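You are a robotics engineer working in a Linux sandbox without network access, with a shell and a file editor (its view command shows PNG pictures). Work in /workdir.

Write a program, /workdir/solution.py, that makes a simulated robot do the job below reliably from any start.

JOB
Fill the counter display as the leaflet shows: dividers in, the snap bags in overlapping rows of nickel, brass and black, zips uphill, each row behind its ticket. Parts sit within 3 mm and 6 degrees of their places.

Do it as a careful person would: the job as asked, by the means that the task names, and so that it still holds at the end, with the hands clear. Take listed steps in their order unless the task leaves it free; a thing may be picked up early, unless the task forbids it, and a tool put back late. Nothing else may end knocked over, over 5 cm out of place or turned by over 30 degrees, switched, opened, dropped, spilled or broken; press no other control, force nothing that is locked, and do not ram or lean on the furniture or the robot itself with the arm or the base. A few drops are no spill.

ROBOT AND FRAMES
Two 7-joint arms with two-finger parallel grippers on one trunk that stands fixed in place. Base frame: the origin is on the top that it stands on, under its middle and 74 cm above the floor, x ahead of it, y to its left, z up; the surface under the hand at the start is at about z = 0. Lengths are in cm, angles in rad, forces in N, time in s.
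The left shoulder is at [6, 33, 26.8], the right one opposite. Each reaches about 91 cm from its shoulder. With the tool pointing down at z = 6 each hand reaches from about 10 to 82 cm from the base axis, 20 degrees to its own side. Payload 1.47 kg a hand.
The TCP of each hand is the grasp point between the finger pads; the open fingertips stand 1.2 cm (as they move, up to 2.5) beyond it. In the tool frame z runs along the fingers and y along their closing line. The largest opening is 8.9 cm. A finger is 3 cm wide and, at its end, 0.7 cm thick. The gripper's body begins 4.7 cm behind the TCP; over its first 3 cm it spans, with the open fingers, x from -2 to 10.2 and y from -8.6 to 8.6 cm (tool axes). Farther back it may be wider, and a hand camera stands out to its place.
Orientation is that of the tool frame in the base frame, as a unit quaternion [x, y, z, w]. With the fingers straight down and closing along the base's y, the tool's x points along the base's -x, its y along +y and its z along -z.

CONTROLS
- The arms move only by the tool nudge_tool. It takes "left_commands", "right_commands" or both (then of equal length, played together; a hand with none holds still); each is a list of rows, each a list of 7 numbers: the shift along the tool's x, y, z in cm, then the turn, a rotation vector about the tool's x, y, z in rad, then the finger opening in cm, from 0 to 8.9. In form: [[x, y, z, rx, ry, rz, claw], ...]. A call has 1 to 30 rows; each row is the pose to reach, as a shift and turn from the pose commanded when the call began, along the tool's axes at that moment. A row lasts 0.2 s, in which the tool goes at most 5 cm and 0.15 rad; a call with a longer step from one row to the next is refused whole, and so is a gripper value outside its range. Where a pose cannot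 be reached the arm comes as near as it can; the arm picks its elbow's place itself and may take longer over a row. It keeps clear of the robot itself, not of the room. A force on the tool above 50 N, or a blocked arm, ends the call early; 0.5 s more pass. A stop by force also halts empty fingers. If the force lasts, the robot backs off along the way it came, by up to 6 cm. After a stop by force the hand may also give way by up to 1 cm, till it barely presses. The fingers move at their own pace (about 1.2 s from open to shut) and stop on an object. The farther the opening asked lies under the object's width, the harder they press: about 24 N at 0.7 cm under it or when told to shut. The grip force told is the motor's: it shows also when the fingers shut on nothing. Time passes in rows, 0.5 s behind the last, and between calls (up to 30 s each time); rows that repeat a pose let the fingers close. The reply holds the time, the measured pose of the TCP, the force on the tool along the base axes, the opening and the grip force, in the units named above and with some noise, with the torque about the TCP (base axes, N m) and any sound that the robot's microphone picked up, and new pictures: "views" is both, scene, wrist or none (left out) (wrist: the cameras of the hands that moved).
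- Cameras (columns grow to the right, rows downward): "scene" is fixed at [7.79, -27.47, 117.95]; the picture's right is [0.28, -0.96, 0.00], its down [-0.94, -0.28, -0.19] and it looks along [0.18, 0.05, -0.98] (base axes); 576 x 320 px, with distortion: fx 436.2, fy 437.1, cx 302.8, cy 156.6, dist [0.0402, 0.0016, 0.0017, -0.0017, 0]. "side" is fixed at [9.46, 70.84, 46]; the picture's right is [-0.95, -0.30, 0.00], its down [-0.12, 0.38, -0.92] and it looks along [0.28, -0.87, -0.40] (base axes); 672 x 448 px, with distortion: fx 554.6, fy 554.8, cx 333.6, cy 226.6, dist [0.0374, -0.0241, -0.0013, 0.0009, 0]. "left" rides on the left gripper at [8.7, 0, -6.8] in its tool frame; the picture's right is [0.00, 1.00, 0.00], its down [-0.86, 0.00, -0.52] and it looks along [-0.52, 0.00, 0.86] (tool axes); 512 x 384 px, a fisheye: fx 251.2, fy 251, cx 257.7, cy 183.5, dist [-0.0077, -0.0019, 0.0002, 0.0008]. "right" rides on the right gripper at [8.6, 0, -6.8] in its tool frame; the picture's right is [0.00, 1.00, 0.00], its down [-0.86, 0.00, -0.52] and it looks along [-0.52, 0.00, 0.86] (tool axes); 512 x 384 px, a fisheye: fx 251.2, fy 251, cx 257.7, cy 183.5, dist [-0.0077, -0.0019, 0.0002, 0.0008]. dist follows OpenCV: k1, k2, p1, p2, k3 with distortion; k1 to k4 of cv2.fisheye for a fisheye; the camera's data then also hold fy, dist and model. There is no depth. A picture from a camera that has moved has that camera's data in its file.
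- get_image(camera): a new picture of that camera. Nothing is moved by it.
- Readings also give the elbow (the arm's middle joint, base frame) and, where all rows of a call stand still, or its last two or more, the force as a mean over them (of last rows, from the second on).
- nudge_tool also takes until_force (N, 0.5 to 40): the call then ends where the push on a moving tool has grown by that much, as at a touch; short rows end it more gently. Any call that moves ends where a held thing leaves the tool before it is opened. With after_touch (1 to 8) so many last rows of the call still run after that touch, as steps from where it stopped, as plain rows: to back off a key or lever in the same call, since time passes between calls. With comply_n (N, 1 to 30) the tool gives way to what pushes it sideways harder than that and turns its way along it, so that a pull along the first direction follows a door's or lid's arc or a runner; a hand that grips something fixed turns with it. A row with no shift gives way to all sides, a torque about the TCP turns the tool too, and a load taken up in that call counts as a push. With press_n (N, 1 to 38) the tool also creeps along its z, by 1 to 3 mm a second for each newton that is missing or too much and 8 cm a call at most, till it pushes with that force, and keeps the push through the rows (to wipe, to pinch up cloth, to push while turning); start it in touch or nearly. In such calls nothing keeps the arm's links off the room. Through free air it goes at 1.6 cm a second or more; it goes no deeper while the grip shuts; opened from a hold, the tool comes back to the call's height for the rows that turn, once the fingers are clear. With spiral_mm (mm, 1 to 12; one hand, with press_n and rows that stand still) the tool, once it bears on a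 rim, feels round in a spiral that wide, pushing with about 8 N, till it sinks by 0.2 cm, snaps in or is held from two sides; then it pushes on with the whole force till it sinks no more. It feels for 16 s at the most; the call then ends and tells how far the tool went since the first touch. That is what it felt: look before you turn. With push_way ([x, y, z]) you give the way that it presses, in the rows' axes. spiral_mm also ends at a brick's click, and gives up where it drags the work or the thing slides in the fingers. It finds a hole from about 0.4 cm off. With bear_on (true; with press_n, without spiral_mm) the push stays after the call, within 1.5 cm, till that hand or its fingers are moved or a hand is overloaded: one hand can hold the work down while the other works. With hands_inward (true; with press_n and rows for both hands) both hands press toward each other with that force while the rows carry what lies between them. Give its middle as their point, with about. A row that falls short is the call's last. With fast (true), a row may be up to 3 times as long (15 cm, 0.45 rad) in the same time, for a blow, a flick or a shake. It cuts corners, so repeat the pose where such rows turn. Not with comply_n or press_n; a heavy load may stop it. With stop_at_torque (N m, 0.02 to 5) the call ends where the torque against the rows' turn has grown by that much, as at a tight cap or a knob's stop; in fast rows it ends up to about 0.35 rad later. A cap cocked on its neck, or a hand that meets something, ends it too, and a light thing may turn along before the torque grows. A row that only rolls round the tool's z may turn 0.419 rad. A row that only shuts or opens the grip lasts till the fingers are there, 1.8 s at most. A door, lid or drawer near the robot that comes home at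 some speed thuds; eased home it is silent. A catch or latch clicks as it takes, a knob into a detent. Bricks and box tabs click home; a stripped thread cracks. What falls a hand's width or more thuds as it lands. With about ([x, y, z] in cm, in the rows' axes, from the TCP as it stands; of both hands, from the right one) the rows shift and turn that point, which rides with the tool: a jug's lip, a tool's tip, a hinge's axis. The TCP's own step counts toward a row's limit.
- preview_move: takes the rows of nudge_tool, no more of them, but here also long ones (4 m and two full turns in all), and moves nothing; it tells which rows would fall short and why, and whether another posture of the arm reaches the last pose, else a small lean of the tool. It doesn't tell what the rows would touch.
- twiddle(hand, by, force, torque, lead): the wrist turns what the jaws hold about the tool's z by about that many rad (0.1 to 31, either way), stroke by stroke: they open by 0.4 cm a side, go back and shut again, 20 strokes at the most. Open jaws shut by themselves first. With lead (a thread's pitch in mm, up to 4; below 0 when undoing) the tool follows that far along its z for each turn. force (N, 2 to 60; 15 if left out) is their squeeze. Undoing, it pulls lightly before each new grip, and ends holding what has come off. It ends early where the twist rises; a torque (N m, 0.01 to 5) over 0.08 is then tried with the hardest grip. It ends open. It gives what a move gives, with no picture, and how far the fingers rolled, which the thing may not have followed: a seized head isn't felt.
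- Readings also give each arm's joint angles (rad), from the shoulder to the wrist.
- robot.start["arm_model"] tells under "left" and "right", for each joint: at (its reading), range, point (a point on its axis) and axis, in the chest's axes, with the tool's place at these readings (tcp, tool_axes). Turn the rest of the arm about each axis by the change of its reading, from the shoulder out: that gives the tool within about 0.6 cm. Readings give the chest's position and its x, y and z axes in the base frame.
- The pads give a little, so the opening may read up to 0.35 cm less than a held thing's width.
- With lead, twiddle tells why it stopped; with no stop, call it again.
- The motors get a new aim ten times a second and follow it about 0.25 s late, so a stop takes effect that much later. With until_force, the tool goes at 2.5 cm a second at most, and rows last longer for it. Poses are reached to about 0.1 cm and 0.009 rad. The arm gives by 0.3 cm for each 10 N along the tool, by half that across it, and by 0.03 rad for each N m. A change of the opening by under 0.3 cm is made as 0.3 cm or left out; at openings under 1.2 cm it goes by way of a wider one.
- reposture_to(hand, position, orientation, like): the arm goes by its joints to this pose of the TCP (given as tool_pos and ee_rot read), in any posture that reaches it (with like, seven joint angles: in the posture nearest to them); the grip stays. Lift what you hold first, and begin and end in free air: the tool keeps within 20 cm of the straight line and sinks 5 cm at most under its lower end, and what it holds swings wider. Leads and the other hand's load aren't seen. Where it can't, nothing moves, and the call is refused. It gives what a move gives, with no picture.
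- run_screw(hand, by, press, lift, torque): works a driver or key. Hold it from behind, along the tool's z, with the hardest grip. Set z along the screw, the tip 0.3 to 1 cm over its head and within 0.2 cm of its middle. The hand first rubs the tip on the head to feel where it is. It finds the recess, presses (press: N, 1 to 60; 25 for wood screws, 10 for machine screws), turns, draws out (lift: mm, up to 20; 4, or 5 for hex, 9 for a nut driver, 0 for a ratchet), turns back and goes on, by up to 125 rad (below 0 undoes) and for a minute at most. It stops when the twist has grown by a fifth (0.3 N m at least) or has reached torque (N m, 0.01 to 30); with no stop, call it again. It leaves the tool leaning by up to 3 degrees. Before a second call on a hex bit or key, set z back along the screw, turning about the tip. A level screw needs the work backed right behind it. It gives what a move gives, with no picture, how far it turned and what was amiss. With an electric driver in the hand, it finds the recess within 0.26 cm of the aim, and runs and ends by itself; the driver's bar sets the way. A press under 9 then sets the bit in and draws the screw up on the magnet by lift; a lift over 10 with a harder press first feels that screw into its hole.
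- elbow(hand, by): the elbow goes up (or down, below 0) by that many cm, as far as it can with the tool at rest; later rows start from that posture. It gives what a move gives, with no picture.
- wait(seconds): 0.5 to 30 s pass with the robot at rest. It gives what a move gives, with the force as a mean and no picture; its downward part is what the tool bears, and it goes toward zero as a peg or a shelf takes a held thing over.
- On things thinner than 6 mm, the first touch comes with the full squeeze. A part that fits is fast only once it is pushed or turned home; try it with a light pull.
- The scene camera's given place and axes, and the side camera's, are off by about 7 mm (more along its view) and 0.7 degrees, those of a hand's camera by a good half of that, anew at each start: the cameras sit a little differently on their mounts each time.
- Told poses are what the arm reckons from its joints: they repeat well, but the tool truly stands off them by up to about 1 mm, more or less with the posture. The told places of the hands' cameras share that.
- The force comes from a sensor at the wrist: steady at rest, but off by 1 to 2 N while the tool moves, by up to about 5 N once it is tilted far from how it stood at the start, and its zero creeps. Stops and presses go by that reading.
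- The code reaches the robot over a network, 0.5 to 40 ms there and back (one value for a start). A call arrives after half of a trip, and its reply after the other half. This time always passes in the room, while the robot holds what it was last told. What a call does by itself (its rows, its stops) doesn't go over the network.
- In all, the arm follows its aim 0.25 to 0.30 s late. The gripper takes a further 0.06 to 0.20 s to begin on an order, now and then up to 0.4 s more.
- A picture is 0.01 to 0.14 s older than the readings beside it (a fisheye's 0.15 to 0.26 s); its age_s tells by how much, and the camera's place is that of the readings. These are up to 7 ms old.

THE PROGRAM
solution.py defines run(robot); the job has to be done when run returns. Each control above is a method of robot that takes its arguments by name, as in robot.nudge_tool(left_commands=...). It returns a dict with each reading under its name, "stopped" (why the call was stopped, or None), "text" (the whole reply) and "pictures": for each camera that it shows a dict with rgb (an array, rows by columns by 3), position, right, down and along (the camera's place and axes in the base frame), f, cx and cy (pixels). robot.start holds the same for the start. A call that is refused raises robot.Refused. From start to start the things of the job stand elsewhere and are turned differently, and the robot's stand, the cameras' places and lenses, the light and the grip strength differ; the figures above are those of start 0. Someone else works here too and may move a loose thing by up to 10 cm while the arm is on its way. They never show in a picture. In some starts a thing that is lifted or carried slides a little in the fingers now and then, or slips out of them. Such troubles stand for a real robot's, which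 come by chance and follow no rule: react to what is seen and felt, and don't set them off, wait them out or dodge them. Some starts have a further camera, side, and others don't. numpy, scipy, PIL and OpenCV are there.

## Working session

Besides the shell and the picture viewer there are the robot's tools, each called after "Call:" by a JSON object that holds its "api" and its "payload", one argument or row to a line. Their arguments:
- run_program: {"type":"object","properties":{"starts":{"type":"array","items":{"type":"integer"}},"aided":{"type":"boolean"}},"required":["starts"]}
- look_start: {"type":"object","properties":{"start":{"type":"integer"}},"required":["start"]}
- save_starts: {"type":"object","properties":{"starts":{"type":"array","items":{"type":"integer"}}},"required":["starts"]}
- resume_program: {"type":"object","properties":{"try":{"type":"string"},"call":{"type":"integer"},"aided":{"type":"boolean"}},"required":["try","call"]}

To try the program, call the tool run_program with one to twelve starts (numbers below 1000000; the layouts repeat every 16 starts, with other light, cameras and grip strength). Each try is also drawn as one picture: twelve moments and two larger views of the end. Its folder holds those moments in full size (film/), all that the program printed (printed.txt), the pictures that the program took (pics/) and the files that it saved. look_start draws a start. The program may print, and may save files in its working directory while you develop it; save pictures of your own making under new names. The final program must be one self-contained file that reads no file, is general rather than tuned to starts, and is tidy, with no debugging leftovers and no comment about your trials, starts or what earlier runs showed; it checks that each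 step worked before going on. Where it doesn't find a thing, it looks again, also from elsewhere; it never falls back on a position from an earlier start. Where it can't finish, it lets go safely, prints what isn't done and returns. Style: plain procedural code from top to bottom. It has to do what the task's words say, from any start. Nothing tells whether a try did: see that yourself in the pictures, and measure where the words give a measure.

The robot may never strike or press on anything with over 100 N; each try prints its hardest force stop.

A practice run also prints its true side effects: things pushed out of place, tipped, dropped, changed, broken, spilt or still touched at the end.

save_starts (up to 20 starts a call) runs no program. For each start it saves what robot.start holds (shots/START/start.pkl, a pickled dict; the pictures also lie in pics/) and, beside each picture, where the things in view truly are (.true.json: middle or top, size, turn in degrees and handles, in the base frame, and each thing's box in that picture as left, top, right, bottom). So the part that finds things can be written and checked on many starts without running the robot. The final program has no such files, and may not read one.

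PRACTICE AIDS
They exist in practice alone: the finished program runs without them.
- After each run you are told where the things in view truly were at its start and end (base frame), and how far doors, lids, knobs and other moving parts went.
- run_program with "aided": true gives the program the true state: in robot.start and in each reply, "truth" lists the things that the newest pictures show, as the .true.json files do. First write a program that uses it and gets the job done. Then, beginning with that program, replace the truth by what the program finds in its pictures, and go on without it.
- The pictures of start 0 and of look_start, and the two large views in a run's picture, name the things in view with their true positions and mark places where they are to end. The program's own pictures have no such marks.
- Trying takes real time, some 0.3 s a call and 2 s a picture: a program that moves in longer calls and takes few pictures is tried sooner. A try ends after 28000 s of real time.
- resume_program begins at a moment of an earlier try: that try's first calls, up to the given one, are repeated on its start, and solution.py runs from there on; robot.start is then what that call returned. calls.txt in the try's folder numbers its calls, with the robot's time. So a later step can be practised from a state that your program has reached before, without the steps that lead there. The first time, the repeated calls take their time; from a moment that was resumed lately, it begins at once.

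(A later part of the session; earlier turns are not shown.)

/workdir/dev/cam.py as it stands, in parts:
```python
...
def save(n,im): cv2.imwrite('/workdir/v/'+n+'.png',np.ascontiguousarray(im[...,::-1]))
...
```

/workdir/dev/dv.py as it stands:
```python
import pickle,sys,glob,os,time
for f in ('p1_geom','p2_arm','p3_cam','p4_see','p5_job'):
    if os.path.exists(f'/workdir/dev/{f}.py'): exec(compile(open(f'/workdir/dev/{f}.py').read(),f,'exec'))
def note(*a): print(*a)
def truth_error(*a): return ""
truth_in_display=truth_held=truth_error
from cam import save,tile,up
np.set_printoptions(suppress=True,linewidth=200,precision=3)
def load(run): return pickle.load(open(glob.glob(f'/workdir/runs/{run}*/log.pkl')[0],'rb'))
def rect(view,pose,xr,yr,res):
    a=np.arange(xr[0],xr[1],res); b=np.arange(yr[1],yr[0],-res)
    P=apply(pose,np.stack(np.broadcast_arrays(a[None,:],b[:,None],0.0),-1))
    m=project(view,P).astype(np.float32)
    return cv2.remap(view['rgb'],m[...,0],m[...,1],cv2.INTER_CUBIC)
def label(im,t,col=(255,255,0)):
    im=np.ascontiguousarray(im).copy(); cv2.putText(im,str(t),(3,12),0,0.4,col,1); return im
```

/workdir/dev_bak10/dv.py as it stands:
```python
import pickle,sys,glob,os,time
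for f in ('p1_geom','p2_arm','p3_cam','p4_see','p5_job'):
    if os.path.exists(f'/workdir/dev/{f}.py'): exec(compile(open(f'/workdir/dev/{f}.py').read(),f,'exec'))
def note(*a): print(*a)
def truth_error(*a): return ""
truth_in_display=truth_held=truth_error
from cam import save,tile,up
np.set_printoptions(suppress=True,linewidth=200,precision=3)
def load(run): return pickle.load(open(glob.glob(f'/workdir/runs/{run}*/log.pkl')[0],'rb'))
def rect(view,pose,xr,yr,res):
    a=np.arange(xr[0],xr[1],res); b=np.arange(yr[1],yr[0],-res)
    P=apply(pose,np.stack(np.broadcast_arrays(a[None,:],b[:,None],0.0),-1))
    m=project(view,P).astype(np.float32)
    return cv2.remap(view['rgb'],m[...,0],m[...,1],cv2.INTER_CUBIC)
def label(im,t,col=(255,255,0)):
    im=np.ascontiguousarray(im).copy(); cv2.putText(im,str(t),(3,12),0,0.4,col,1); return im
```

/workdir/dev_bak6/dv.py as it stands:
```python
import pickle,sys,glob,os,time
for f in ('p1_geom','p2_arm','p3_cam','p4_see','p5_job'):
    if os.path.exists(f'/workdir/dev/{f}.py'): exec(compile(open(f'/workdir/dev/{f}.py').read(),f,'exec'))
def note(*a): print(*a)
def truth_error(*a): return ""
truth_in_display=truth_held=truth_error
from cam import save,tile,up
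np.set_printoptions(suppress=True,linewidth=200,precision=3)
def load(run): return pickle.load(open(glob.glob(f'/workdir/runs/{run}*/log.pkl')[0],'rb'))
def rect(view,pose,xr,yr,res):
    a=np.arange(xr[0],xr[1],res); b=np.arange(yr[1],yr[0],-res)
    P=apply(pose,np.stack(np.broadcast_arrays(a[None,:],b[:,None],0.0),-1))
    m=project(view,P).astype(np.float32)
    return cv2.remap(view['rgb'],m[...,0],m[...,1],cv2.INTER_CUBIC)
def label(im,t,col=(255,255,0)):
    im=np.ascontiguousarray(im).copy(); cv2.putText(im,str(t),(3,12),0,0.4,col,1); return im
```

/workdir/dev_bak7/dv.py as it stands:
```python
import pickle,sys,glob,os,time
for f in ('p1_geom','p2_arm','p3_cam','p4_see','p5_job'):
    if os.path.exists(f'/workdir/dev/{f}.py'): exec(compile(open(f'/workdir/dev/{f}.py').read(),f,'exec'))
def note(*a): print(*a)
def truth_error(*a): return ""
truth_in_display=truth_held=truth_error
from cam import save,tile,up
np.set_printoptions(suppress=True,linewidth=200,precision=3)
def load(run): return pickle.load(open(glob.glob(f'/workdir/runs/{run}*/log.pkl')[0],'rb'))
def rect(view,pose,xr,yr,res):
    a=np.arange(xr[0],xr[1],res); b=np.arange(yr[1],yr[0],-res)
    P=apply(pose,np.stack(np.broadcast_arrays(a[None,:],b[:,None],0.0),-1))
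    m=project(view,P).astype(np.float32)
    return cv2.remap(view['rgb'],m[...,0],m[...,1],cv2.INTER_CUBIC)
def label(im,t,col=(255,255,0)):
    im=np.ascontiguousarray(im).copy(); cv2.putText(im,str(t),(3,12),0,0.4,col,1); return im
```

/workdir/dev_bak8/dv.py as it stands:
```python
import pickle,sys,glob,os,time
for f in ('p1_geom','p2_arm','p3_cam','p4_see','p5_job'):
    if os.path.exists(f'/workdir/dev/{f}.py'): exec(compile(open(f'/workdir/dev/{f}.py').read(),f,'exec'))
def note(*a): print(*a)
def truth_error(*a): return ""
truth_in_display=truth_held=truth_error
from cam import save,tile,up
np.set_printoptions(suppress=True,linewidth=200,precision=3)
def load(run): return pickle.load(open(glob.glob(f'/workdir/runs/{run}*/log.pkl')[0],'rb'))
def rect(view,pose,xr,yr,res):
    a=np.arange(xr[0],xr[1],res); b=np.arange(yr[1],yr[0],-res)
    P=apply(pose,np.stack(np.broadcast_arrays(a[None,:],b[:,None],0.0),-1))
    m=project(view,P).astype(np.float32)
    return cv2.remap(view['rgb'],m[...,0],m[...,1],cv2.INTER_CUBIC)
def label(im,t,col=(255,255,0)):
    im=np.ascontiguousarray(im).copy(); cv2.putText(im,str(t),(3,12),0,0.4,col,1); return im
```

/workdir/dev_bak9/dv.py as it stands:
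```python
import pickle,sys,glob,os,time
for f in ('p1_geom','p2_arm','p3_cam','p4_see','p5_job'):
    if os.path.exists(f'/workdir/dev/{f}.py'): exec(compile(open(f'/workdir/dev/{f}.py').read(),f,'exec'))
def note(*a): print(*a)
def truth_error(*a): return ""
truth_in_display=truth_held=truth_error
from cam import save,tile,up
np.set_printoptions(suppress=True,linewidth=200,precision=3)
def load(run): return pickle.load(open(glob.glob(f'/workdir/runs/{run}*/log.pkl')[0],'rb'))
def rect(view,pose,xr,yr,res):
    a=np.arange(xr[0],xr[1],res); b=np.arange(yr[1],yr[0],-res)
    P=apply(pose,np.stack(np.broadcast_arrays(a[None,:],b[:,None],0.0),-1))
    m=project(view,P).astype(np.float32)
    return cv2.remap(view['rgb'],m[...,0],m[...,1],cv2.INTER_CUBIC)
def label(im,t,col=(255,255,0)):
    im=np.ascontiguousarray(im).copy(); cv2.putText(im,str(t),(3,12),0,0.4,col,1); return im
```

Call:
{"api": "run_program", "payload": {
  "starts": [172,173,174,175,176,177,178,179,180,181,182,183]
}}

```text
start 172: the program ran to its end; ended at 590 s after 450 calls; force stops 0; side effects: none; picture: runs/043_start172/film.png
truly, at the start (base frame, cm): counter display middle [39.0, -17.7, 2.3], turned 87.0 degrees; nickel snap bag middle [14.9, -10.9, 0.9], turned -65.0 degrees; nickel snap bag middle [35.8, 7.8, 0.9], turned -96.0 degrees; nickel snap bag middle [16.4, -59.0, 0.9], turned -111.0 degrees; brass snap bag middle [22.8, 18.9, 0.9], turned -68.0 degrees; brass snap bag middle [31.9, -0.1, 0.9], turned -84.0 degrees; brass snap bag middle [19.0, -31.6, 0.9], turned 68.0 degrees; black snap bag middle [17.5, 4.2, 0.9], turned -73.0 degrees; black snap bag middle [41.5, 16.9, 0.9], turned -64.0 degrees; black snap bag middle [23.6, -44.9, 0.9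], turned -97.0 degrees; row divider middle [41.6, -49.3, 2.7], turned -6.0 degrees; row divider middle [45.2, -49.7, 2.7], turned -6.0 degrees; nickel ticket middle [33.5, -55.8, 2.2], turned -90.0 degrees; brass ticket middle [33.5, -40.2, 2.2], turned -90.0 degrees; black ticket middle [33.5, -48.0, 2.2], turned -90.0 degrees; ticket rest middle [33.5, -48.0, 0.8], turned -90.0 degrees
truly, at the end (base frame, cm): counter display middle [38.9, -17.6, 2.3], turned 87.0 degrees; nickel snap bag middle [37.8, -25.9, 3.2], turned 87.0 degrees; nickel snap bag middle [43.6, -26.1, 3.2], turned 87.0 degrees; nickel snap bag middle [32.0, -25.5, 3.2], turned 87.0 degrees; brass snap bag middle [38.2, -17.5, 3.2], turned 87.0 degrees; brass snap bag middle [32.4, -17.3, 3.2], turned 87.0 degrees; brass snap bag middle [44.0, -17.8, 3.2], turned 87.0 degrees; black snap bag middle [32.8, -9.1, 3.2], turned 87.0 degrees; black snap bag middle [38.6, -9.4, 3.2], turned 87.0 degrees; black snap bag middle [44.4, -9.7, 3.2], turned 87.0 degrees; row divider middle [37.9, -21.6, 2.9], turned 87.0 degrees; row divider middle [38.2, -13.5, 2.9], turned 87.0 degrees; nickel ticket middle [49.0, -26.3, 2.4], turned 87.0 degrees; brass ticket middle [49.4, -18.2, 2.4], turned 87.0 degrees; black ticket middle [49.8, -9.9, 2.4], turned 87.0 degrees; white snap cap middle [27.8, -72.6, 0.9], turned -90.0 degrees
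real 877 s, 72 pictures, 14 done

start 173: the program ran to its end; ended at 660 s after 489 calls; force stops 0; side effects: none; picture: runs/043_start173/film.png
truly, at the start (base frame, cm): counter display middle [26.7, -21.3, 2.3], turned -95.0 degrees; nickel snap bag middle [22.8, -1.0, 0.9], turned -108.0 degrees; nickel snap bag middle [44.9, 9.7, 0.9], turned -84.0 degrees; nickel snap bag middle [13.3, -57.6, 0.9], turned -110.0 degrees; brass snap bag middle [23.8, 17.5, 0.9], turned -121.0 degrees; brass snap bag middle [34.4, 2.2, 0.9], turned 173.0 degrees; brass snap bag middle [20.5, -39.5, 0.9], turned -82.0 degrees; black snap bag middle [11.0, 5.5, 0.9], turned -76.0 degrees; black snap bag middle [40.2, 17.8, 0.9], turned -90.0 degrees; black snap bag middle [20.2, -47.6, 0.9], turned -86.0 degrees; row divider middle [40.7, -49.1, 2.7], turned -5.0 degrees; row divider middle [44.3, -49.4, 2.7], turned -5.0 degrees; nickel ticket middle [33.5, -55.8, 2.2], turned -90.0 degrees; brass ticket middle [33.5, -40.2, 2.2], turned -90.0 degrees; black ticket middle [33.5, -48.0, 2.2], turned -90.0 degrees; white snap cap middle [27.8, -72.6, 0.9], turned -90.0 degrees
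truly, at the end (base frame, cm): counter display middle [26.7, -21.3, 2.3], turned -95.0 degrees; nickel snap bag middle [33.9, -13.7, 3.2], turned -95.0 degrees; nickel snap bag middle [22.3, -12.7, 3.2], turned -95.0 degrees; nickel snap bag middle [14.4, -40.4, 0.9], turned -80.0 degrees; brass snap bag middle [27.4, -21.3, 3.2], turned -95.0 degrees; brass snap bag middle [33.2, -21.9, 3.2], turned -95.0 degrees; brass snap bag middle [21.7, -21.0, 3.2], turned -95.0 degrees; black snap bag middle [32.6, -30.1, 3.2], turned -95.0 degrees; black snap bag middle [42.8, 49.8, 0.9], turned 173.0 degrees; black snap bag middle [26.8, -29.6, 3.2], turned -95.0 degrees; row divider middle [27.9, -17.3, 2.9], turned 85.0 degrees; row divider middle [27.2, -25.4, 2.9], turned 85.0 degrees; nickel ticket middle [33.5, -55.8, 2.2], turned -90.0 degrees; brass ticket middle [33.5, -40.2, 2.2], turned -90.0 degrees; black ticket middle [33.5, -48.0, 2.2], turned -90.0 degrees; cloth fence middle [14.5, 83.0, 0.5], turned -90.0 degrees
Not finished: no black bag can be found and brought to its place
Not in place: black bag, brass ticket, black ticket, nickel ticket
real 975 s, 89 pictures, 10 done

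start 174: the program ran to its end; ended at 611 s after 465 calls; force stops 0; side effects: none; picture: runs/043_start174/film.png
truly, at the start (base frame, cm): counter display middle [29.9, -20.6, 2.3], turned -86.0 degrees; nickel snap bag middle [25.5, -0.7, 0.9], turned -37.0 degrees; nickel snap bag middle [36.8, 7.9, 0.9], turned -82.0 degrees; nickel snap bag middle [24.1, -58.1, 0.9], turned -108.0 degrees; brass snap bag middle [12.2, 5.5, 0.9], turned -70.0 degrees; brass snap bag middle [36.9, -2.2, 0.9], turned -81.0 degrees; brass snap bag middle [24.4, -40.1, 0.9], turned -84.0 degrees; black snap bag middle [24.8, 11.8, 0.9], turned -90.0 degrees; black snap bag middle [45.0, 19.4, 0.9], turned -87.0 degrees; black snap bag middle [22.7, -49.0, 0.9], turned -99.0 degrees; row divider middle [41.4, -50.1, 2.7], turned -2.0 degrees; row divider middle [45.0, -50.2, 2.7], turned -2.0 degrees; nickel ticket middle [33.6, -55.6, 2.2], turned -95.0 degrees; brass ticket middle [34.9, -40.1, 2.2], turned -95.0 degrees; black ticket middle [34.3, -47.9, 2.2], turned -95.0 degrees; counter display leaflet middle [62.9, -18.2, 13.3], turned -80.0 degrees
truly, at the end (base frame, cm): counter display middle [29.6, -20.6, 2.3], turned -86.0 degrees; nickel snap bag middle [35.6, -12.0, 3.2], turned -86.0 degrees; nickel snap bag middle [29.8, -12.3, 3.2], turned -86.0 degrees; nickel snap bag middle [24.1, -12.7, 3.2], turned -86.0 degrees; brass snap bag middle [30.4, -20.5, 3.2], turned -86.0 degrees; brass snap bag middle [36.2, -20.1, 3.2], turned -86.0 degrees; brass snap bag middle [24.6, -20.9, 3.2], turned -86.0 degrees; black snap bag middle [25.1, -29.2, 3.2], turned -86.0 degrees; black snap bag middle [30.9, -28.6, 3.2], turned -86.0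 degrees; black snap bag middle [36.7, -28.3, 3.2], turned -86.0 degrees; row divider middle [30.3, -16.4, 2.9], turned 94.0 degrees; row divider middle [30.9, -24.6, 2.9], turned 94.0 degrees; nickel ticket middle [18.6, -13.1, 2.4], turned -87.0 degrees; brass ticket middle [19.2, -21.3, 2.4], turned -86.0 degrees; black ticket middle [19.7, -29.5, 2.4], turned -86.0 degrees; white snap cap middle [27.8, -72.6, 0.9], turned -90.0 degrees
real 966 s, 71 pictures, 14 done

start 175: the program ran to its end; ended at 563 s after 433 calls; force stops 0; side effects: none; picture: runs/043_start175/film.png
truly, at the start (base frame, cm): counter display middle [36.6, -20.2, 2.3], turned 15.0 degrees; nickel snap bag middle [12.4, -10.8, 0.9], turned 56.0 degrees; nickel snap bag middle [46.9, 9.4, 0.9], turned -81.0 degrees; nickel snap bag middle [20.0, -57.3, 0.9], turned -75.0 degrees; brass snap bag middle [15.5, 16.8, 0.9], turned -96.0 degrees; brass snap bag middle [27.2, -1.1, 0.9], turned -80.0 degrees; brass snap bag middle [24.8, -41.4, 0.9], turned -89.0 degrees; black snap bag middle [15.0, 4.4, 0.9], turned -56.0 degrees; black snap bag middle [27.6, 16.0, 0.9], turned 121.0 degrees; black snap bag middle [19.6, -48.9, 0.9], turned -85.0 degrees; row divider middle [40.4, -47.5, 2.7], turned -6.0 degrees; row divider middle [44.0, -47.9, 2.7], turned -6.0 degrees; nickel ticket middle [33.5, -55.8, 2.2], turned -90.0 degrees; brass ticket middle [33.5, -40.2, 2.2], turned -90.0 degrees; black ticket middle [33.5, -48.0, 2.2], turned -90.0 degrees; counter display leaflet middle [65.8, -16.5, 13.3], turned -95.0 degrees
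truly, at the end (base frame, cm): counter display middle [36.6, -20.1, 2.3], turned 14.0 degrees; nickel snap bag middle [26.9, -15.9, 3.2], turned 14.0 degrees; nickel snap bag middle [29.8, -27.1, 3.2], turned 14.0 degrees; nickel snap bag middle [28.4, -21.5, 3.2], turned 14.0 degrees; brass snap bag middle [37.8, -25.1, 3.2], turned 14.0 degrees; brass snap bag middle [34.9, -13.8, 3.2], turned 14.0 degrees; brass snap bag middle [36.4, -19.4, 3.2], turned 14.0 degrees; black snap bag middle [42.9, -11.7, 3.2], turned 14.0 degrees; black snap bag middle [44.3, -17.4, 3.2], turned 14.0 degrees; black snap bag middle [45.8, -23.0, 3.2], turned 14.0 degrees; row divider middle [40.3, -18.3, 2.9], turned 15.0 degrees; row divider middle [32.3, -20.3, 2.9], turned 14.0 degrees; nickel ticket middle [31.3, -32.4, 2.4], turned 14.0 degrees; brass ticket middle [39.2, -30.3, 2.4], turned 14.0 degrees; black ticket middle [47.2, -28.3, 2.4], turned 14.0 degrees; cloth fence middle [14.5, 83.0, 0.5], turned -90.0 degrees
real 876 s, 71 pictures, 14 done

start 176: the program ran to its end; ended at 593 s after 485 calls; force stops 0; side effects: none; picture: runs/043_start176/film.png
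truly, at the start (base frame, cm): counter display middle [28.5, -19.9, 2.3], turned -80.0 degrees; nickel snap bag middle [22.3, 0.0, 0.9], turned -80.0 degrees; nickel snap bag middle [38.5, 9.4, 0.9], turned -94.0 degrees; nickel snap bag middle [15.8, -56.4, 0.9], turned -79.0 degrees; brass snap bag middle [24.5, 18.8, 0.9], turned -117.0 degrees; brass snap bag middle [37.9, 0.6, 0.9], turned -91.0 degrees; brass snap bag middle [25.9, -40.8, 0.9], turned 90.0 degrees; black snap bag middle [20.9, 9.1, 0.9], turned -74.0 degrees; black snap bag middle [44.1, 18.7, 0.9], turned -73.0 degrees; black snap bag middle [19.7, -47.9, 0.9], turned -93.0 degrees; row divider middle [49.6, -46.9, 2.7], turned -22.0 degrees; row divider middle [53.0, -48.3, 2.7], turned -22.0 degrees; nickel ticket middle [35.4, -55.9, 2.2], turned -98.0 degrees; brass ticket middle [37.6, -40.5, 2.2], turned -98.0 degrees; black ticket middle [36.5, -48.2, 2.2], turned -98.0 degrees; counter display leaflet middle [58.6, -11.0, 13.3], turned -98.0 degrees
truly, at the end (base frame, cm): counter display middle [28.6, -19.9, 2.3], turned -80.0 degrees; nickel snap bag middle [33.6, -10.6, 3.2], turned -80.0 degrees; nickel snap bag middle [27.9, -11.6, 3.2], turned -80.0 degrees; nickel snap bag middle [22.2, -12.7, 3.2], turned -80.0 degrees; brass snap bag middle [23.6, -20.7, 3.2], turned -80.0 degrees; brass snap bag middle [35.0, -18.7, 3.2], turned -80.0 degrees; brass snap bag middle [29.4, -19.7, 3.2], turned -80.0 degrees; black snap bag middle [36.5, -26.9, 3.2], turned -80.0 degrees; black snap bag middle [30.8, -27.7, 3.2], turned -80.0 degrees; black snap bag middle [25.1, -28.9, 3.2], turned -80.0 degrees; row divider middle [28.8, -15.7, 2.9], turned 100.0 degrees; row divider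 middle [30.3, -23.7, 2.9], turned 100.0 degrees; nickel ticket middle [16.8, -13.6, 2.4], turned -80.0 degrees; brass ticket middle [18.3, -21.7, 2.4], turned -80.0 degrees; black ticket middle [19.7, -29.7, 2.4], turned -80.0 degrees; cloth fence middle [14.5, 83.0, 0.5], turned -90.0 degrees
real 932 s, 74 pictures, 14 done

start 177: the program ran to its end; ended at 599 s after 443 calls; force stops 0; side effects: none; picture: runs/043_start177/film.png
truly, at the start (base frame, cm): counter display middle [35.8, -19.7, 2.3], turned 19.0 degrees; nickel snap bag middle [19.0, 0.8, 0.9], turned -96.0 degrees; nickel snap bag middle [37.6, 8.6, 0.9], turned -88.0 degrees; nickel snap bag middle [18.9, -56.4, 0.9], turned -98.0 degrees; brass snap bag middle [16.8, 17.5, 0.9], turned -92.0 degrees; brass snap bag middle [40.4, 0.0, 0.9], turned -85.0 degrees; brass snap bag middle [22.0, -40.8, 0.9], turned -88.0 degrees; black snap bag middle [21.9, 10.2, 0.9], turned -87.0 degrees; black snap bag middle [36.7, 17.9, 0.9], turned -17.0 degrees; black snap bag middle [21.9, -47.7, 0.9], turned -91.0 degrees; row divider middle [45.9, -50.6, 2.7], turned -3.0 degrees; row divider middle [49.5, -50.8, 2.7], turned -3.0 degrees; nickel ticket middle [34.8, -56.0, 2.2], turned -84.0 degrees; brass ticket middle [33.0, -40.5, 2.2], turned -84.0 degrees; black ticket middle [33.9, -48.3, 2.2], turned -84.0 degrees; counter display leaflet middle [66.0, -19.9, 13.3], turned -86.0 degrees
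truly, at the end (base frame, cm): counter display middle [35.5, -19.8, 2.3], turned 18.0 degrees; nickel snap bag middle [25.7, -16.1, 3.2], turned 18.0 degrees; nickel snap bag middle [27.5, -21.7, 3.2], turned 18.0 degrees; nickel snap bag middle [29.3, -27.2, 3.2], turned 18.0 degrees; brass snap bag middle [37.2, -24.5, 3.2], turned 18.0 degrees; brass snap bag middle [33.5, -13.6, 3.2], turned 18.0 degrees; brass snap bag middle [35.3, -19.1, 3.2], turned 18.0 degrees; black snap bag middle [41.2, -11.0, 3.2], turned 18.0 degrees; black snap bag middle [43.1, -16.5, 3.2], turned 18.0 degrees; black snap bag middle [45.0, -22.0, 3.2], turned 18.0 degrees; row divider middle [39.1, -17.6, 2.9], turned 18.0 degrees; row divider middle [31.4, -20.3, 2.9], turned 18.0 degrees; nickel ticket middle [31.0, -32.3, 2.4], turned 18.0 degrees; brass ticket middle [38.8, -29.8, 2.4], turned 18.0 degrees; black ticket middle [46.6, -27.2, 2.4], turned 18.0 degrees; cloth fence middle [14.5, 83.0, 0.5], turned -90.0 degrees
real 921 s, 71 pictures, 14 done

start 178: the program ran to its end; ended at 772 s after 568 calls; force stops 0; side effects: none; picture: runs/043_start178/film.png
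truly, at the start (base frame, cm): counter display middle [35.9, -18.2, 2.3], turned -172.0 degrees; nickel snap bag middle [14.7, -9.3, 0.9], turned -113.0 degrees; nickel snap bag middle [47.1, 6.9, 0.9], turned -98.0 degrees; nickel snap bag middle [19.9, -57.7, 0.9], turned -78.0 degrees; brass snap bag middle [17.5, 16.5, 0.9], turned -103.0 degrees; brass snap bag middle [34.3, -0.7, 0.9], turned -91.0 degrees; brass snap bag middle [21.2, -36.8, 0.9], turned -84.0 degrees; black snap bag middle [18.6, 4.6, 0.9], turned -75.0 degrees; black snap bag middle [37.9, 16.5, 0.9], turned -123.0 degrees; black snap bag middle [22.2, -46.1, 0.9], turned -125.0 degrees; row divider middle [46.1, -48.2, 2.7], turned 31.0 degrees; row divider middle [49.2, -46.4, 2.7], turned 31.0 degrees; nickel ticket middle [33.9, -53.0, 2.2], turned -86.0 degrees; brass ticket middle [33.0, -37.4, 2.2], turned -86.0 degrees; black ticket middle [33.4, -45.2, 2.2], turned -86.0 degrees; counter display leaflet middle [64.1, -12.3, 13.3], turned -88.0 degrees
truly, at the end (base frame, cm): counter display middle [35.9, -18.2, 2.3], turned -172.0 degrees; nickel snap bag middle [43.4, -12.0, 3.2], turned -172.0 degrees; nickel snap bag middle [45.1, -23.5, 3.2], turned -172.0 degrees; nickel snap bag middle [44.2, -17.8, 3.2], turned -172.0 degrees; brass snap bag middle [35.2, -13.2, 3.2], turned -172.0 degrees; brass snap bag middle [36.9, -24.7, 3.2], turned -172.0 degrees; brass snap bag middle [36.0, -19.0, 3.2], turned -172.0 degrees; black snap bag middle [28.7, -25.9, 3.2], turned -172.0 degrees; black snap bag middle [27.9, -20.1, 3.2], turned -172.0 degrees; black snap bag middle [27.0, -14.4, 3.2], turned -172.0 degrees; row divider middle [40.1, -18.5, 2.9], turned 8.0 degrees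; row divider middle [32.0, -19.7, 2.9], turned 8.0 degrees; nickel ticket middle [42.5, -6.6, 2.4], turned -172.0 degrees; brass ticket middle [34.4, -7.8, 2.4], turned -172.0 degrees; black ticket middle [26.4, -9.0, 2.4], turned -172.0 degrees; cloth fence middle [14.5, 83.0, 0.5], turned -90.0 degrees
real 1140 s, 94 pictures, 14 done

start 179: the program ran to its end; ended at 968 s after 688 calls; force stops 0; side effects: sb cap tray was pushed out of place; picture: runs/043_start179/film.png
truly, at the start (base frame, cm): counter display middle [27.7, 55.5, 2.3], turned -99.0 degrees; nickel snap bag middle [19.0, 75.0, 0.9], turned -78.0 degrees; nickel snap bag middle [33.1, 82.4, 0.9], turned -85.0 degrees; nickel snap bag middle [5.1, 20.9, 0.9], turned 91.0 degrees; brass snap bag middle [11.8, 93.4, 0.9], turned -132.0 degrees; brass snap bag middle [34.1, 74.3, 0.9], turned -97.0 degrees; brass snap bag middle [19.8, 35.7, 0.9], turned -95.0 degrees; black snap bag middle [15.1, 83.0, 0.9], turned -94.0 degrees; black snap bag middle [41.9, 91.4, 0.9], turned 102.0 degrees; black snap bag middle [18.0, 26.2, 0.9], turned -106.0 degrees; row divider middle [35.4, 25.5, 2.7], turned 7.0 degrees; row divider middle [39.0, 26.0, 2.7], turned 7.0 degrees; nickel ticket middle [28.5, 19.2, 2.2], turned -90.0 degrees; brass ticket middle [28.5, 34.8, 2.2], turned -90.0 degrees; black ticket middle [28.5, 27.0, 2.2], turned -90.0 degrees; sample board leaflet middle [51.9, -20.0, 13.3], turned -90.0 degrees
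truly, at the end (base frame, cm): counter display middle [27.7, 55.5, 2.3], turned -99.0 degrees; nickel snap bag middle [35.5, 62.7, 3.2], turned -99.0 degrees; nickel snap bag middle [29.8, 63.6, 3.2], turned -99.0 degrees; nickel snap bag middle [5.1, 20.9, 0.9], turned 91.0 degrees; brass snap bag middle [34.2, 54.5, 3.2], turned -99.0 degrees; brass snap bag middle [28.5, 55.4, 3.2], turned -99.0 degrees; brass snap bag middle [19.8, 35.7, 0.9], turned -95.0 degrees; black snap bag middle [32.9, 46.3, 3.2], turned -99.0 degrees; black snap bag middle [27.2, 47.3, 3.2], turned -99.0 degrees; black snap bag middle [18.0, 26.2, 0.9], turned -106.0 degrees; row divider middle [28.0, 51.3, 2.9], turned 81.0 degrees; row divider middle [29.3, 59.4, 2.9], turned 81.0 degrees; nickel ticket middle [31.2, 22.6, 2.2], turned -84.0 degrees; brass ticket middle [29.7, 38.1, 2.2], turned -84.0 degrees; black ticket middle [30.4, 30.3, 2.2], turned -84.0 degrees
Not finished: no nickel bag can be found and brought to its place
Not in place: nickel bag, brass bag, black bag, brass ticket, black ticket, nickel ticket
real 1517 s, 116 pictures, 8 done

start 180: the program ran to its end; ended at 638 s after 503 calls; force stops 0; side effects: none; picture: runs/043_start180/film.png
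truly, at the start (base frame, cm): counter display middle [27.5, -19.5, 2.3], turned 180.0 degrees; nickel snap bag middle [20.0, -1.9, 0.9], turned -87.0 degrees; nickel snap bag middle [37.9, 9.6, 0.9], turned -96.0 degrees; nickel snap bag middle [20.9, -57.5, 0.9], turned -82.0 degrees; brass snap bag middle [20.7, 20.1, 0.9], turned -74.0 degrees; brass snap bag middle [37.8, -2.3, 0.9], turned -75.0 degrees; brass snap bag middle [21.0, -37.5, 0.9], turned -63.0 degrees; black snap bag middle [13.1, 6.0, 0.9], turned -97.0 degrees; black snap bag middle [44.6, 19.2, 0.9], turned -77.0 degrees; black snap bag middle [17.5, -46.4, 0.9], turned -91.0 degrees; row divider middle [41.0, -46.3, 2.7], turned 11.0 degrees; row divider middle [44.6, -45.7, 2.7], turned 11.0 degrees; nickel ticket middle [32.6, -54.9, 2.2], turned -91.0 degrees; brass ticket middle [32.8, -39.3, 2.2], turned -91.0 degrees; black ticket middle [32.7, -47.1, 2.2], turned -91.0 degrees; counter display leaflet middle [61.8, -17.5, 13.3], turned -85.0 degrees
truly, at the end (base frame, cm): counter display middle [27.5, -19.4, 2.3], turned 180.0 degrees; nickel snap bag middle [35.8, -26.0, 3.2], turned 180.0 degrees; nickel snap bag middle [35.8, -20.3, 3.2], turned 180.0 degrees; nickel snap bag middle [35.7, -14.4, 3.2], turned 180.0 degrees; brass snap bag middle [27.5, -14.4, 3.2], turned 180.0 degrees; brass snap bag middle [27.5, -26.0, 3.2], turned 180.0 degrees; brass snap bag middle [27.5, -20.2, 3.2], turned 180.0 degrees; black snap bag middle [19.3, -20.2, 3.2], turned 180.0 degrees; black snap bag middle [19.2, -25.9, 3.2], turned 180.0 degrees; black snap bag middle [19.3, -14.3, 3.2], turned 180.0 degrees; row divider middle [31.6, -20.4, 2.9], turned 0.0 degrees; row divider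 middle [23.4, -20.3, 2.9], turned 180.0 degrees; nickel ticket middle [35.8, -9.0, 2.4], turned -180.0 degrees; brass ticket middle [27.6, -8.9, 2.4], turned 180.0 degrees; black ticket middle [19.4, -8.9, 2.4], turned 180.0 degrees; cloth fence middle [14.5, 83.0, 0.5], turned -90.0 degrees
real 950 s, 76 pictures, 14 done

start 181: the program ran to its end; ended at 609 s after 460 calls; force stops 0; side effects: none; picture: runs/043_start181/film.png
truly, at the start (base frame, cm): counter display middle [33.0, -19.9, 2.3], turned -89.0 degrees; nickel snap bag middle [16.9, -6.1, 0.9], turned 177.0 degrees; nickel snap bag middle [37.6, 9.1, 0.9], turned -104.0 degrees; nickel snap bag middle [17.0, -60.4, 0.9], turned 118.0 degrees; brass snap bag middle [10.6, 12.6, 0.9], turned -116.0 degrees; brass snap bag middle [36.9, -2.5, 0.9], turned -81.0 degrees; brass snap bag middle [20.4, -40.4, 0.9], turned -96.0 degrees; black snap bag middle [25.3, 11.5, 0.9], turned -88.0 degrees; black snap bag middle [24.8, 19.2, 0.9], turned -88.0 degrees; black snap bag middle [18.1, -50.8, 0.9], turned -73.0 degrees; row divider middle [40.1, -45.4, 2.7], turned 2.0 degrees; row divider middle [43.7, -45.3, 2.7], turned 2.0 degrees; nickel ticket middle [32.5, -57.6, 2.2], turned -93.0 degrees; brass ticket middle [33.2, -42.1, 2.2], turned -93.0 degrees; black ticket middle [32.8, -49.8, 2.2], turned -93.0 degrees; counter display leaflet middle [60.7, -26.7, 13.3], turned -83.0 degrees
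truly, at the end (base frame, cm): counter display middle [33.0, -19.9, 2.3], turned -89.0 degrees; nickel snap bag middle [39.5, -11.6, 3.2], turned -89.0 degrees; nickel snap bag middle [33.7, -11.6, 3.2], turned -89.0 degrees; nickel snap bag middle [27.9, -11.7, 3.2], turned -89.0 degrees; brass snap bag middle [28.0, -20.0, 3.2], turned -89.0 degrees; brass snap bag middle [39.6, -19.9, 3.2], turned -89.0 degrees; brass snap bag middle [33.8, -19.9, 3.2], turned -89.0 degrees; black snap bag middle [39.7, -28.1, 3.2], turned -89.0 degrees; black snap bag middle [33.9, -28.1, 3.2], turned -89.0 degrees; black snap bag middle [28.1, -28.2, 3.2], turned -89.0 degrees; row divider middle [34.0, -24.0, 2.9], turned 91.0 degrees; row divider middle [33.9, -15.8, 2.9], turned 91.0 degrees; nickel ticket middle [22.4, -11.8, 2.4], turned -89.0 degrees; brass ticket middle [22.5, -20.1, 2.4], turned -89.0 degrees; black ticket middle [22.6, -28.3, 2.4], turned -89.0 degrees; cloth fence middle [14.5, 83.0, 0.5], turned -90.0 degrees
real 911 s, 73 pictures, 14 done

start 182: the program ran to its end; ended at 651 s after 496 calls; force stops 0; side effects: none; picture: runs/043_start182/film.png
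truly, at the start (base frame, cm): counter display middle [32.9, -18.0, 2.3], turned -89.0 degrees; nickel snap bag middle [12.1, -11.5, 0.9], turned -72.0 degrees; nickel snap bag middle [48.7, 1.6, 0.9], turned -103.0 degrees; nickel snap bag middle [16.7, -58.6, 0.9], turned -109.0 degrees; brass snap bag middle [12.7, 14.5, 0.9], turned 160.0 degrees; brass snap bag middle [36.4, 4.3, 0.9], turned -95.0 degrees; brass snap bag middle [17.5, -37.6, 0.9], turned 161.0 degrees; black snap bag middle [13.3, 3.2, 0.9], turned -85.0 degrees; black snap bag middle [28.0, 19.9, 0.9], turned -95.0 degrees; black snap bag middle [17.0, -48.2, 0.9], turned -105.0 degrees; row divider middle [42.6, -48.2, 2.7], turned -12.0 degrees; row divider middle [46.1, -48.9, 2.7], turned -12.0 degrees; nickel ticket middle [32.4, -56.8, 2.2], turned -90.0 degrees; brass ticket middle [32.5, -41.2, 2.2], turned -90.0 degrees; black ticket middle [32.4, -49.0, 2.2], turned -90.0 degrees; counter display leaflet middle [63.5, -25.5, 13.3], turned -91.0 degrees
truly, at the end (base frame, cm): counter display middle [32.9, -18.1, 2.3], turned -89.0 degrees; nickel snap bag middle [33.6, -9.8, 3.2], turned -89.0 degrees; nickel snap bag middle [39.3, -9.8, 3.2], turned -89.0 degrees; nickel snap bag middle [27.8, -9.9, 3.2], turned -89.0 degrees; brass snap bag middle [33.7, -18.1, 3.2], turned -89.0 degrees; brass snap bag middle [39.5, -18.0, 3.2], turned -89.0 degrees; brass snap bag middle [27.9, -18.2, 3.2], turned -89.0 degrees; black snap bag middle [39.6, -26.2, 3.2], turned -89.0 degrees; black snap bag middle [33.8, -26.4, 3.2], turned -89.0 degrees; black snap bag middle [28.0, -26.5, 3.2], turned -89.0 degrees; row divider middle [33.8, -14.0, 2.9], turned 91.0 degrees; row divider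 middle [33.9, -22.3, 2.9], turned 91.0 degrees; nickel ticket middle [22.3, -10.1, 2.4], turned -89.0 degrees; brass ticket middle [22.4, -18.4, 2.4], turned -89.0 degrees; black ticket middle [22.6, -26.6, 2.4], turned -89.0 degrees; white snap cap middle [27.8, -72.6, 0.9], turned -90.0 degrees
real 973 s, 83 pictures, 14 done

start 183: the program ran to its end; ended at 713 s after 531 calls; force stops 0; side effects: none; picture: runs/043_start183/film.png
truly, at the start (base frame, cm): counter display middle [31.5, -18.4, 2.3], turned -83.0 degrees; nickel snap bag middle [20.8, 0.6, 0.9], turned -92.0 degrees; nickel snap bag middle [38.6, 7.9, 0.9], turned -91.0 degrees; nickel snap bag middle [12.9, -48.0, 0.9], turned -82.0 degrees; brass snap bag middle [13.8, 17.1, 0.9], turned -112.0 degrees; brass snap bag middle [31.6, 0.6, 0.9], turned -97.0 degrees; brass snap bag middle [19.6, -39.0, 0.9], turned 96.0 degrees; black snap bag middle [19.6, 7.8, 0.9], turned -91.0 degrees; black snap bag middle [35.1, 15.1, 0.9], turned -92.0 degrees; black snap bag middle [23.8, -50.0, 0.9], turned -87.0 degrees; row divider middle [39.0, -48.0, 2.7], turned 0.0 degrees; row divider middle [42.6, -48.0, 2.7], turned 0.0 degrees; nickel ticket middle [33.5, -55.8, 2.2], turned -90.0 degrees; brass ticket middle [33.5, -40.2, 2.2], turned -90.0 degrees; black ticket middle [33.5, -48.0, 2.2], turned -90.0 degrees; counter display leaflet middle [57.1, -22.3, 13.3], turned -86.0 degrees
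truly, at the end (base frame, cm): counter display middle [31.4, -18.4, 2.3], turned -84.0 degrees; nickel snap bag middle [31.2, -10.1, 3.2], turned -84.0 degrees; nickel snap bag middle [37.0, -9.5, 3.2], turned -84.0 degrees; nickel snap bag middle [25.5, -10.7, 3.2], turned -84.0 degrees; brass snap bag middle [26.4, -18.9, 3.2], turned -84.0 degrees; brass snap bag middle [37.9, -17.7, 3.2], turned -84.0 degrees; brass snap bag middle [32.1, -18.3, 3.2], turned -84.0 degrees; black snap bag middle [33.1, -26.5, 3.2], turned -84.0 degrees; black snap bag middle [27.3, -27.1, 3.2], turned -84.0 degrees; black snap bag middle [38.8, -25.8, 3.2], turned -84.0 degrees; row divider middle [32.8, -22.4, 2.9], turned 96.0 degrees; row divider middle [31.9, -14.2, 2.9], turned 96.0 degrees; nickel ticket middle [20.1, -11.4, 2.4], turned -84.0 degrees; brass ticket middle [21.0, -19.6, 2.4], turned -84.0 degrees; black ticket middle [21.9, -27.7, 2.4], turned -84.0 degrees; white snap cap middle [27.8, -72.6, 0.9], turned -90.0 degrees
real 1061 s, 89 pictures, 14 done
```

```bash
cd /workdir; cat > dev/sh.sh <<'E'
#!/bin/bash
# run start from-line lines width
sed -E 's/ +/ /g; s/\[ /[/g; s/(\.[0-9]{2})[0-9]+/\1/g; s/ TRUE ?//; s/SETBACK the //' /workdir/runs/$1_start$2/notes.txt | grep -v " display [01]\.\| route " | tail -n +${3:-1} | head -${4:-60} | cut -c1-${5:-120}
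E
chmod +x dev/sh.sh; grep -n "misfit\|SETBACK\|bag at" runs/043_start173/notes.txt | sed -E 's/ +/ /g; s/\[ /[/g; s/(\.[0-9]{2})[0-9]+/\1/g' | cut -c1-90
```

```text
40:[17|126] nickel bag at [21.85 -0.73 0.00] plan right [-0.00 -0.35 -0.94] [0.92 -0.07 0.
46:[20|151] misfit 0.66 [0.25 0.50 0.00] [-0.00 0.00 1.00] TRUE 
50:[21|154] brass bag at [34.44 3.14 0.00] plan right [-0.00 -0.19 -0.98] [1.32 0.54 -0.70
58:[24|187] misfit 0.47 [-0.00 0.60 -0.00] [-0.00 -0.00 -1.00] TRUE 
62:[25|193] black bag at [9.99 5.29 0.00] plan right [0.00 -0.19 -0.98] [1.38 -0.02 0.00 2
71:[28|225] misfit 0.49 [0.30 -0.20 -0.00] [-0.00 0.00 -1.00] TRUE 
75:[29|231] nickel bag at [12.35 -57.28 0.00] plan right [-0.00 -0.19 -0.98] [-1.20 -0.45 
84:[32|260] misfit 0.46 [-0.10 0.55 -0.00] [0.00 -0.00 1.00] TRUE 
91:[34|272] brass bag at [22.99 18.01 0.00] plan right [-0.00 -0.35 -0.94] [1.11 0.38 0.00
97:[37|296] misfit 0.55 [0.00 0.65 0.00] [-0.00 -0.00 4.00] TRUE 
101:[38|300] black bag at [39.18 17.78 0.00] plan right [-0.00 -0.35 -0.94] [0.88 0.81 0.0
110:[39|319] SETBACK the black bag slipped out of the fingers
122:[45|371] black bag at [19.13 -47.65 0.00] plan right [-0.00 -0.35 -0.94] [-0.58 -0.53 
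131:[48|400] misfit 0.50 [-0.25 0.40 -0.00] [0.00 0.00 1.00] TRUE 
136:[50|409] nickel bag at [39.18 17.77 0.00] plan right [-0.00 -0.19 -0.98] [1.04 0.51 0.
145:[53|438] misfit 0.47 [0.20 0.35 -0.00] [-0.00 -0.00 1.00] TRUE 
149:[54|445] brass bag at [19.52 -39.60 0.00] plan right [0.00 -0.19 -0.98] [-1.85 -0.76 1
155:[57|476] misfit 0.60 [-0.05 0.55 0.00] [0.00 0.00 -3.00] TRUE 
```

View /workdir/runs/043_start173/film.png

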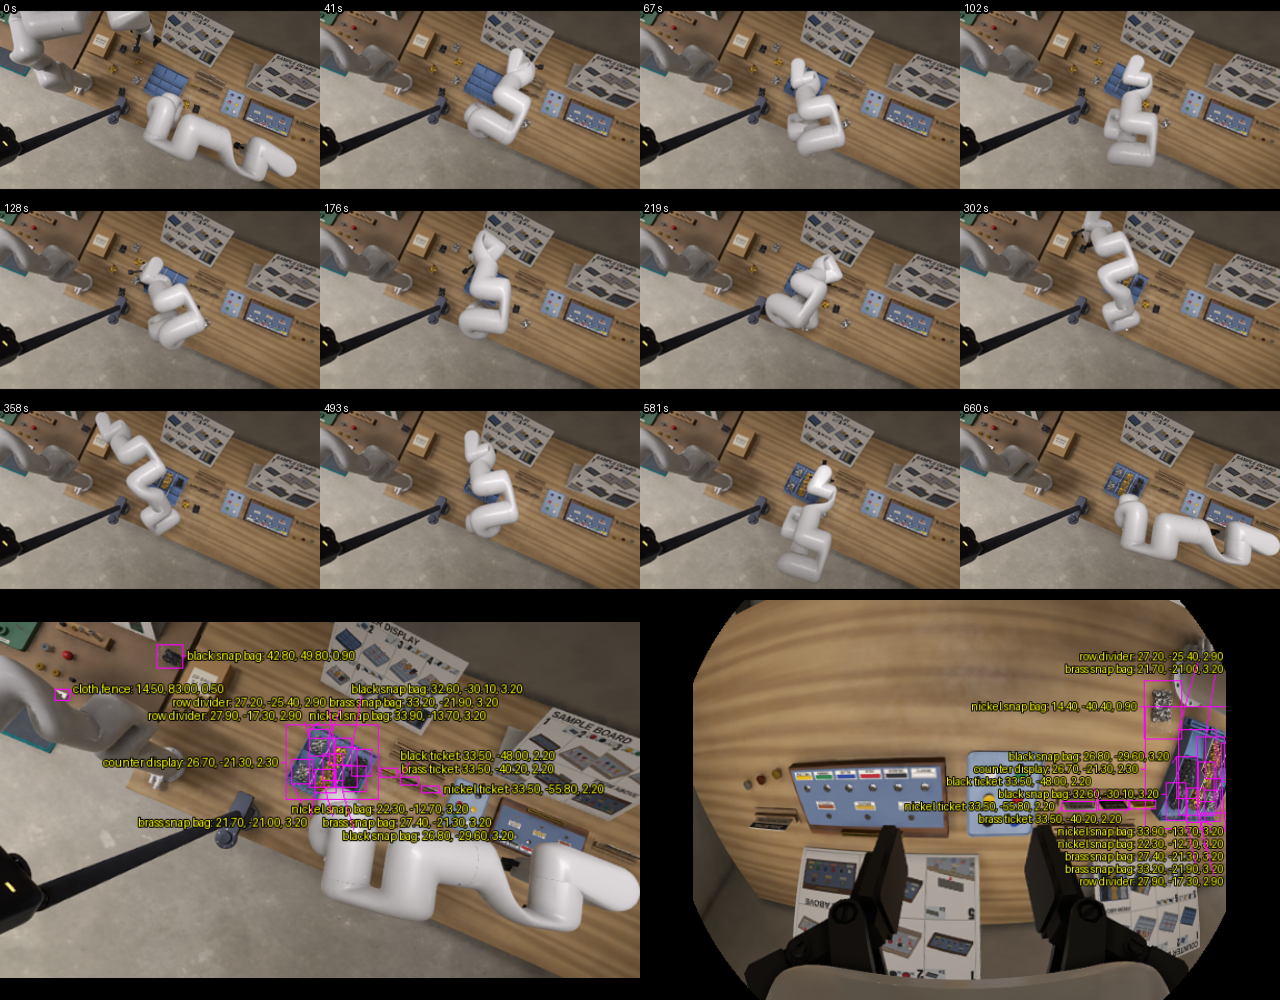

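```bash
cd /workdir; sed -n 72,150p runs/043_start173/notes.txt | sed -E 's/ +/ /g; s/\[ /[/g; s/(\.[0-9]{2})[0-9]+/\1/g' | grep -v " display [01]\.\| route " | cut -c1-150
```

```text
[28|225] guesses nickel bag ['0.91 (12,-57)', '0.91 (44,10)', '0.56 (19,-47)', '0.51 (39,18)', '0.44 (39,-65)']
[29|231] pile 0.72 [12.35 -57.28 0.00] 
[29|231] flap 0.01 0.04 shine 1.00
[29|231] nickel bag at [12.35 -57.28 0.00] plan right [-0.00 -0.19 -0.98] [-1.20 -0.45 0.00 2.85 -0.18 0.88 2.43]
[30|234] pile 0.60 [12.25 -57.14 0.00] 
[30|240] gripped 4.75 16.6 [0.0, 0.4, 0.5]
[30|244] REFUSED reposture_to it found no way there; nothing moved [-1.19 -0.52 -0.01 2.82 -0.17 0.98 2.41] [-0.74 -0.58 1.30 2.45 -2.50 -0.79 0.18] [
[30|247] REFUSED reposture_to it found no way there; nothing moved [-0.94 -0.54 0.62 2.63 -1.34 0.11 1.29] [-0.74 -0.58 1.30 2.45 -2.50 -0.79 0.18] [2
[30|247] REFUSED reposture_to it found no way there; nothing moved [-0.94 -0.54 0.62 2.63 -1.34 0.11 1.29] [-0.84 -0.56 0.96 2.54 -1.92 -0.34 0.74] [4
[31|256] lower short 0.01 [0.0, 0.0, -0.2]
[32|260] misfit 0.46 [-0.10 0.55 -0.00] [0.00 -0.00 1.00] TRUE 
[32|260] guesses brass bag ['0.94 (19,-40)', '0.87 (23,18)', '0.48 (30,26)', '0.43 (45,27)']
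[33|264] pile 0.73 [23.05 17.97 0.00] 
[33|264] flap 0.01 0.03 shine 0.94
[34|272] pile 0.76 [22.99 18.01 0.00] 
[34|272] flap 0.01 0.05 shine 0.96
[34|272] brass bag at [22.99 18.01 0.00] plan right [-0.00 -0.35 -0.94] [1.11 0.38 0.00 1.95 0.48 0.88 -1.88]
[35|275] pile 0.69 [22.99 18.12 0.00] 
[35|281] gripped 4.82 16.8 [0.0, 0.0, 0.3]
[36|292] lower short 0.01 [-0.2, 0.1, 0.5]
[37|296] misfit 0.55 [0.00 0.65 0.00] [-0.00 -0.00 4.00] TRUE 
[37|296] guesses black bag ['0.86 (19,-48)', '0.81 (39,18)', '0.61 (44,9)']
[38|300] pile 0.70 [39.18 17.78 0.00] 
[38|300] flap 0.00 0.04 shine 0.41
[38|300] black bag at [39.18 17.78 0.00] plan right [-0.00 -0.35 -0.94] [0.88 0.81 0.00 1.21 0.28 1.37 -2.36]
[39|304] pile 0.69 [39.18 17.78 0.00] 
[39|310] gripped 4.75 16.2 [-0.1, -0.5, 3.0]
[39|316] REFUSED reposture_to it found no way there; nothing moved [-0.01 0.17 0.67 1.74 -0.98 0.24 -1.65] [-1.16 -0.61 0.97 2.67 -2.50 -0.92 -0.61] [
[39|316] REFUSED reposture_to it found no way there; nothing moved [-0.01 0.17 0.67 1.74 -0.98 0.24 -1.65] [-0.58 -0.22 0.82 2.21 -1.74 -0.34 -1.13] [
[39|318] REFUSED reposture_to it found no way there; nothing moved [-0.09 -0.02 0.54 1.97 -1.41 -0.05 -1.35] [-0.58 -0.22 0.82 2.21 -1.74 -0.34 -1.13]
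[39|318] STOP nudge_tool stopped in row 4 (right hand): the held thing left the tool; the commanded pose is now the measured one
[39|318] TEXT heard: thud
[39|319] SETBACK the black bag slipped out of the fingers
[39|319] SLIP black bag tool [54.61 -2.56 36.22] lifts 8
[39|319] after scene []
[39|319] after right []
[40|325] stray? ['0.64 (44,9)', '0.02 (39,-14)']
[42|332] stray level [43.96 9.59 0.90] 94.0 [0.03 -0.03 1.00] []
[43|337] pile 0.75 [44.00 9.56 0.00] 
[43|351] pinched 0.00 4.75 23.7 [0.0, -0.2, 1.8]
[44|368] pile 0.70 [39.14 17.78 0.00] 
[45|371] pile 0.65 [19.13 -47.65 0.00] 
[45|371] flap 0.00 0.04 shine 0.44
[45|371] black bag at [19.13 -47.65 0.00] plan right [-0.00 -0.35 -0.94] [-0.58 -0.53 0.00 2.89 -0.25 1.08 2.63]
[46|375] pile 0.63 [19.13 -47.65 0.00] 
[46|381] gripped 4.75 16.6 [-0.7, 0.1, 3.7]
[46|384] REFUSED reposture_to it found no way there; nothing moved [-0.61 -0.59 0.03 2.85 -0.22 1.18 2.59] [1.49 -0.60 -0.96 2.67 2.50 -0.92 1.11] [26
[46|387] REFUSED reposture_to it found no way there; nothing moved [0.41 -0.58 -0.43 2.76 1.17 0.15 1.83] [1.49 -0.60 -0.96 2.67 2.50 -0.92 1.11] [26.
[46|387] REFUSED reposture_to it found no way there; nothing moved [0.41 -0.58 -0.43 2.76 1.17 0.15 1.83] [0.95 -0.59 -0.70 2.71 1.83 -0.39 1.47] [44.
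[47|396] lower short 0.10 [-0.1, 0.0, 0.6]
[48|400] misfit 0.50 [-0.25 0.40 -0.00] [0.00 0.00 1.00] TRUE 
[48|400] guesses nickel bag ['0.91 (44,10)', '0.45 (39,-65)']
[49|406] pile 0.50 [39.17 17.78 0.00] 
[50|409] pile 0.69 [39.18 17.77 0.00] 
[50|409] flap 0.03 0.00 shine 1.00
[50|409] nickel bag at [39.18 17.77 0.00] plan right [-0.00 -0.19 -0.98] [1.04 0.51 0.00 1.75 -0.22 0.79 1.14]
[51|413] pile 0.61 [39.23 17.77 0.00] 
[51|419] gripped 4.79 16.6 [0.0, -0.6, 2.5]
[51|423] REFUSED reposture_to it found no way there; nothing moved [1.04 0.48 0.00 1.73 -0.22 0.84 1.13] [-0.43 -0.65 1.16 2.56 -2.50 -0.82 0.33] [21.
[51|426] REFUSED reposture_to it found no way there; nothing moved [0.45 -0.08 0.44 2.14 -1.36 0.02 0.73] [-0.43 -0.65 1.16 2.56 -2.50 -0.82 0.33] [21
[51|426] REFUSED reposture_to it found no way there; nothing moved [0.45 -0.08 0.44 2.14 -1.36 0.02 0.73] [0.01 -0.36 0.80 2.35 -1.93 -0.40 0.53] [27.
[52|435] lower short 0.11 [0.0, 0.0, 0.8]
[53|438] misfit 0.47 [0.20 0.35 -0.00] [-0.00 -0.00 1.00] TRUE 
[53|438] guesses brass bag ['0.94 (19,-40)', '0.48 (30,26)', '0.43 (45,27)']
[54|445] pile 0.65 [19.52 -39.60 0.00] 
[54|445] flap -0.00 0.03 shine 0.88
[54|445] brass bag at [19.52 -39.60 0.00] plan right [0.00 -0.19 -0.98] [-1.85 -0.76 1.16 2.74 -2.50 -0.99 1.72]
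```

```bash
cd /workdir/dev; cat > pics.py <<'E'
from dv import *
import sys
L=load(sys.argv[1]); idx=[int(a) for a in sys.argv[2:]]
ims=[label(L[i]['view']['rgb'],f"{i} t={L[i]['t']:.0f}") for i in idx]
while len(ims)%3: ims.append(ims[0]*0)
save('a',np.vstack([np.hstack(ims[i:i+3]) for i in range(0,len(ims),3)]))
E
python pics.py 043_start173 30 31 32 38 39 50
```

```text
(no output)
```

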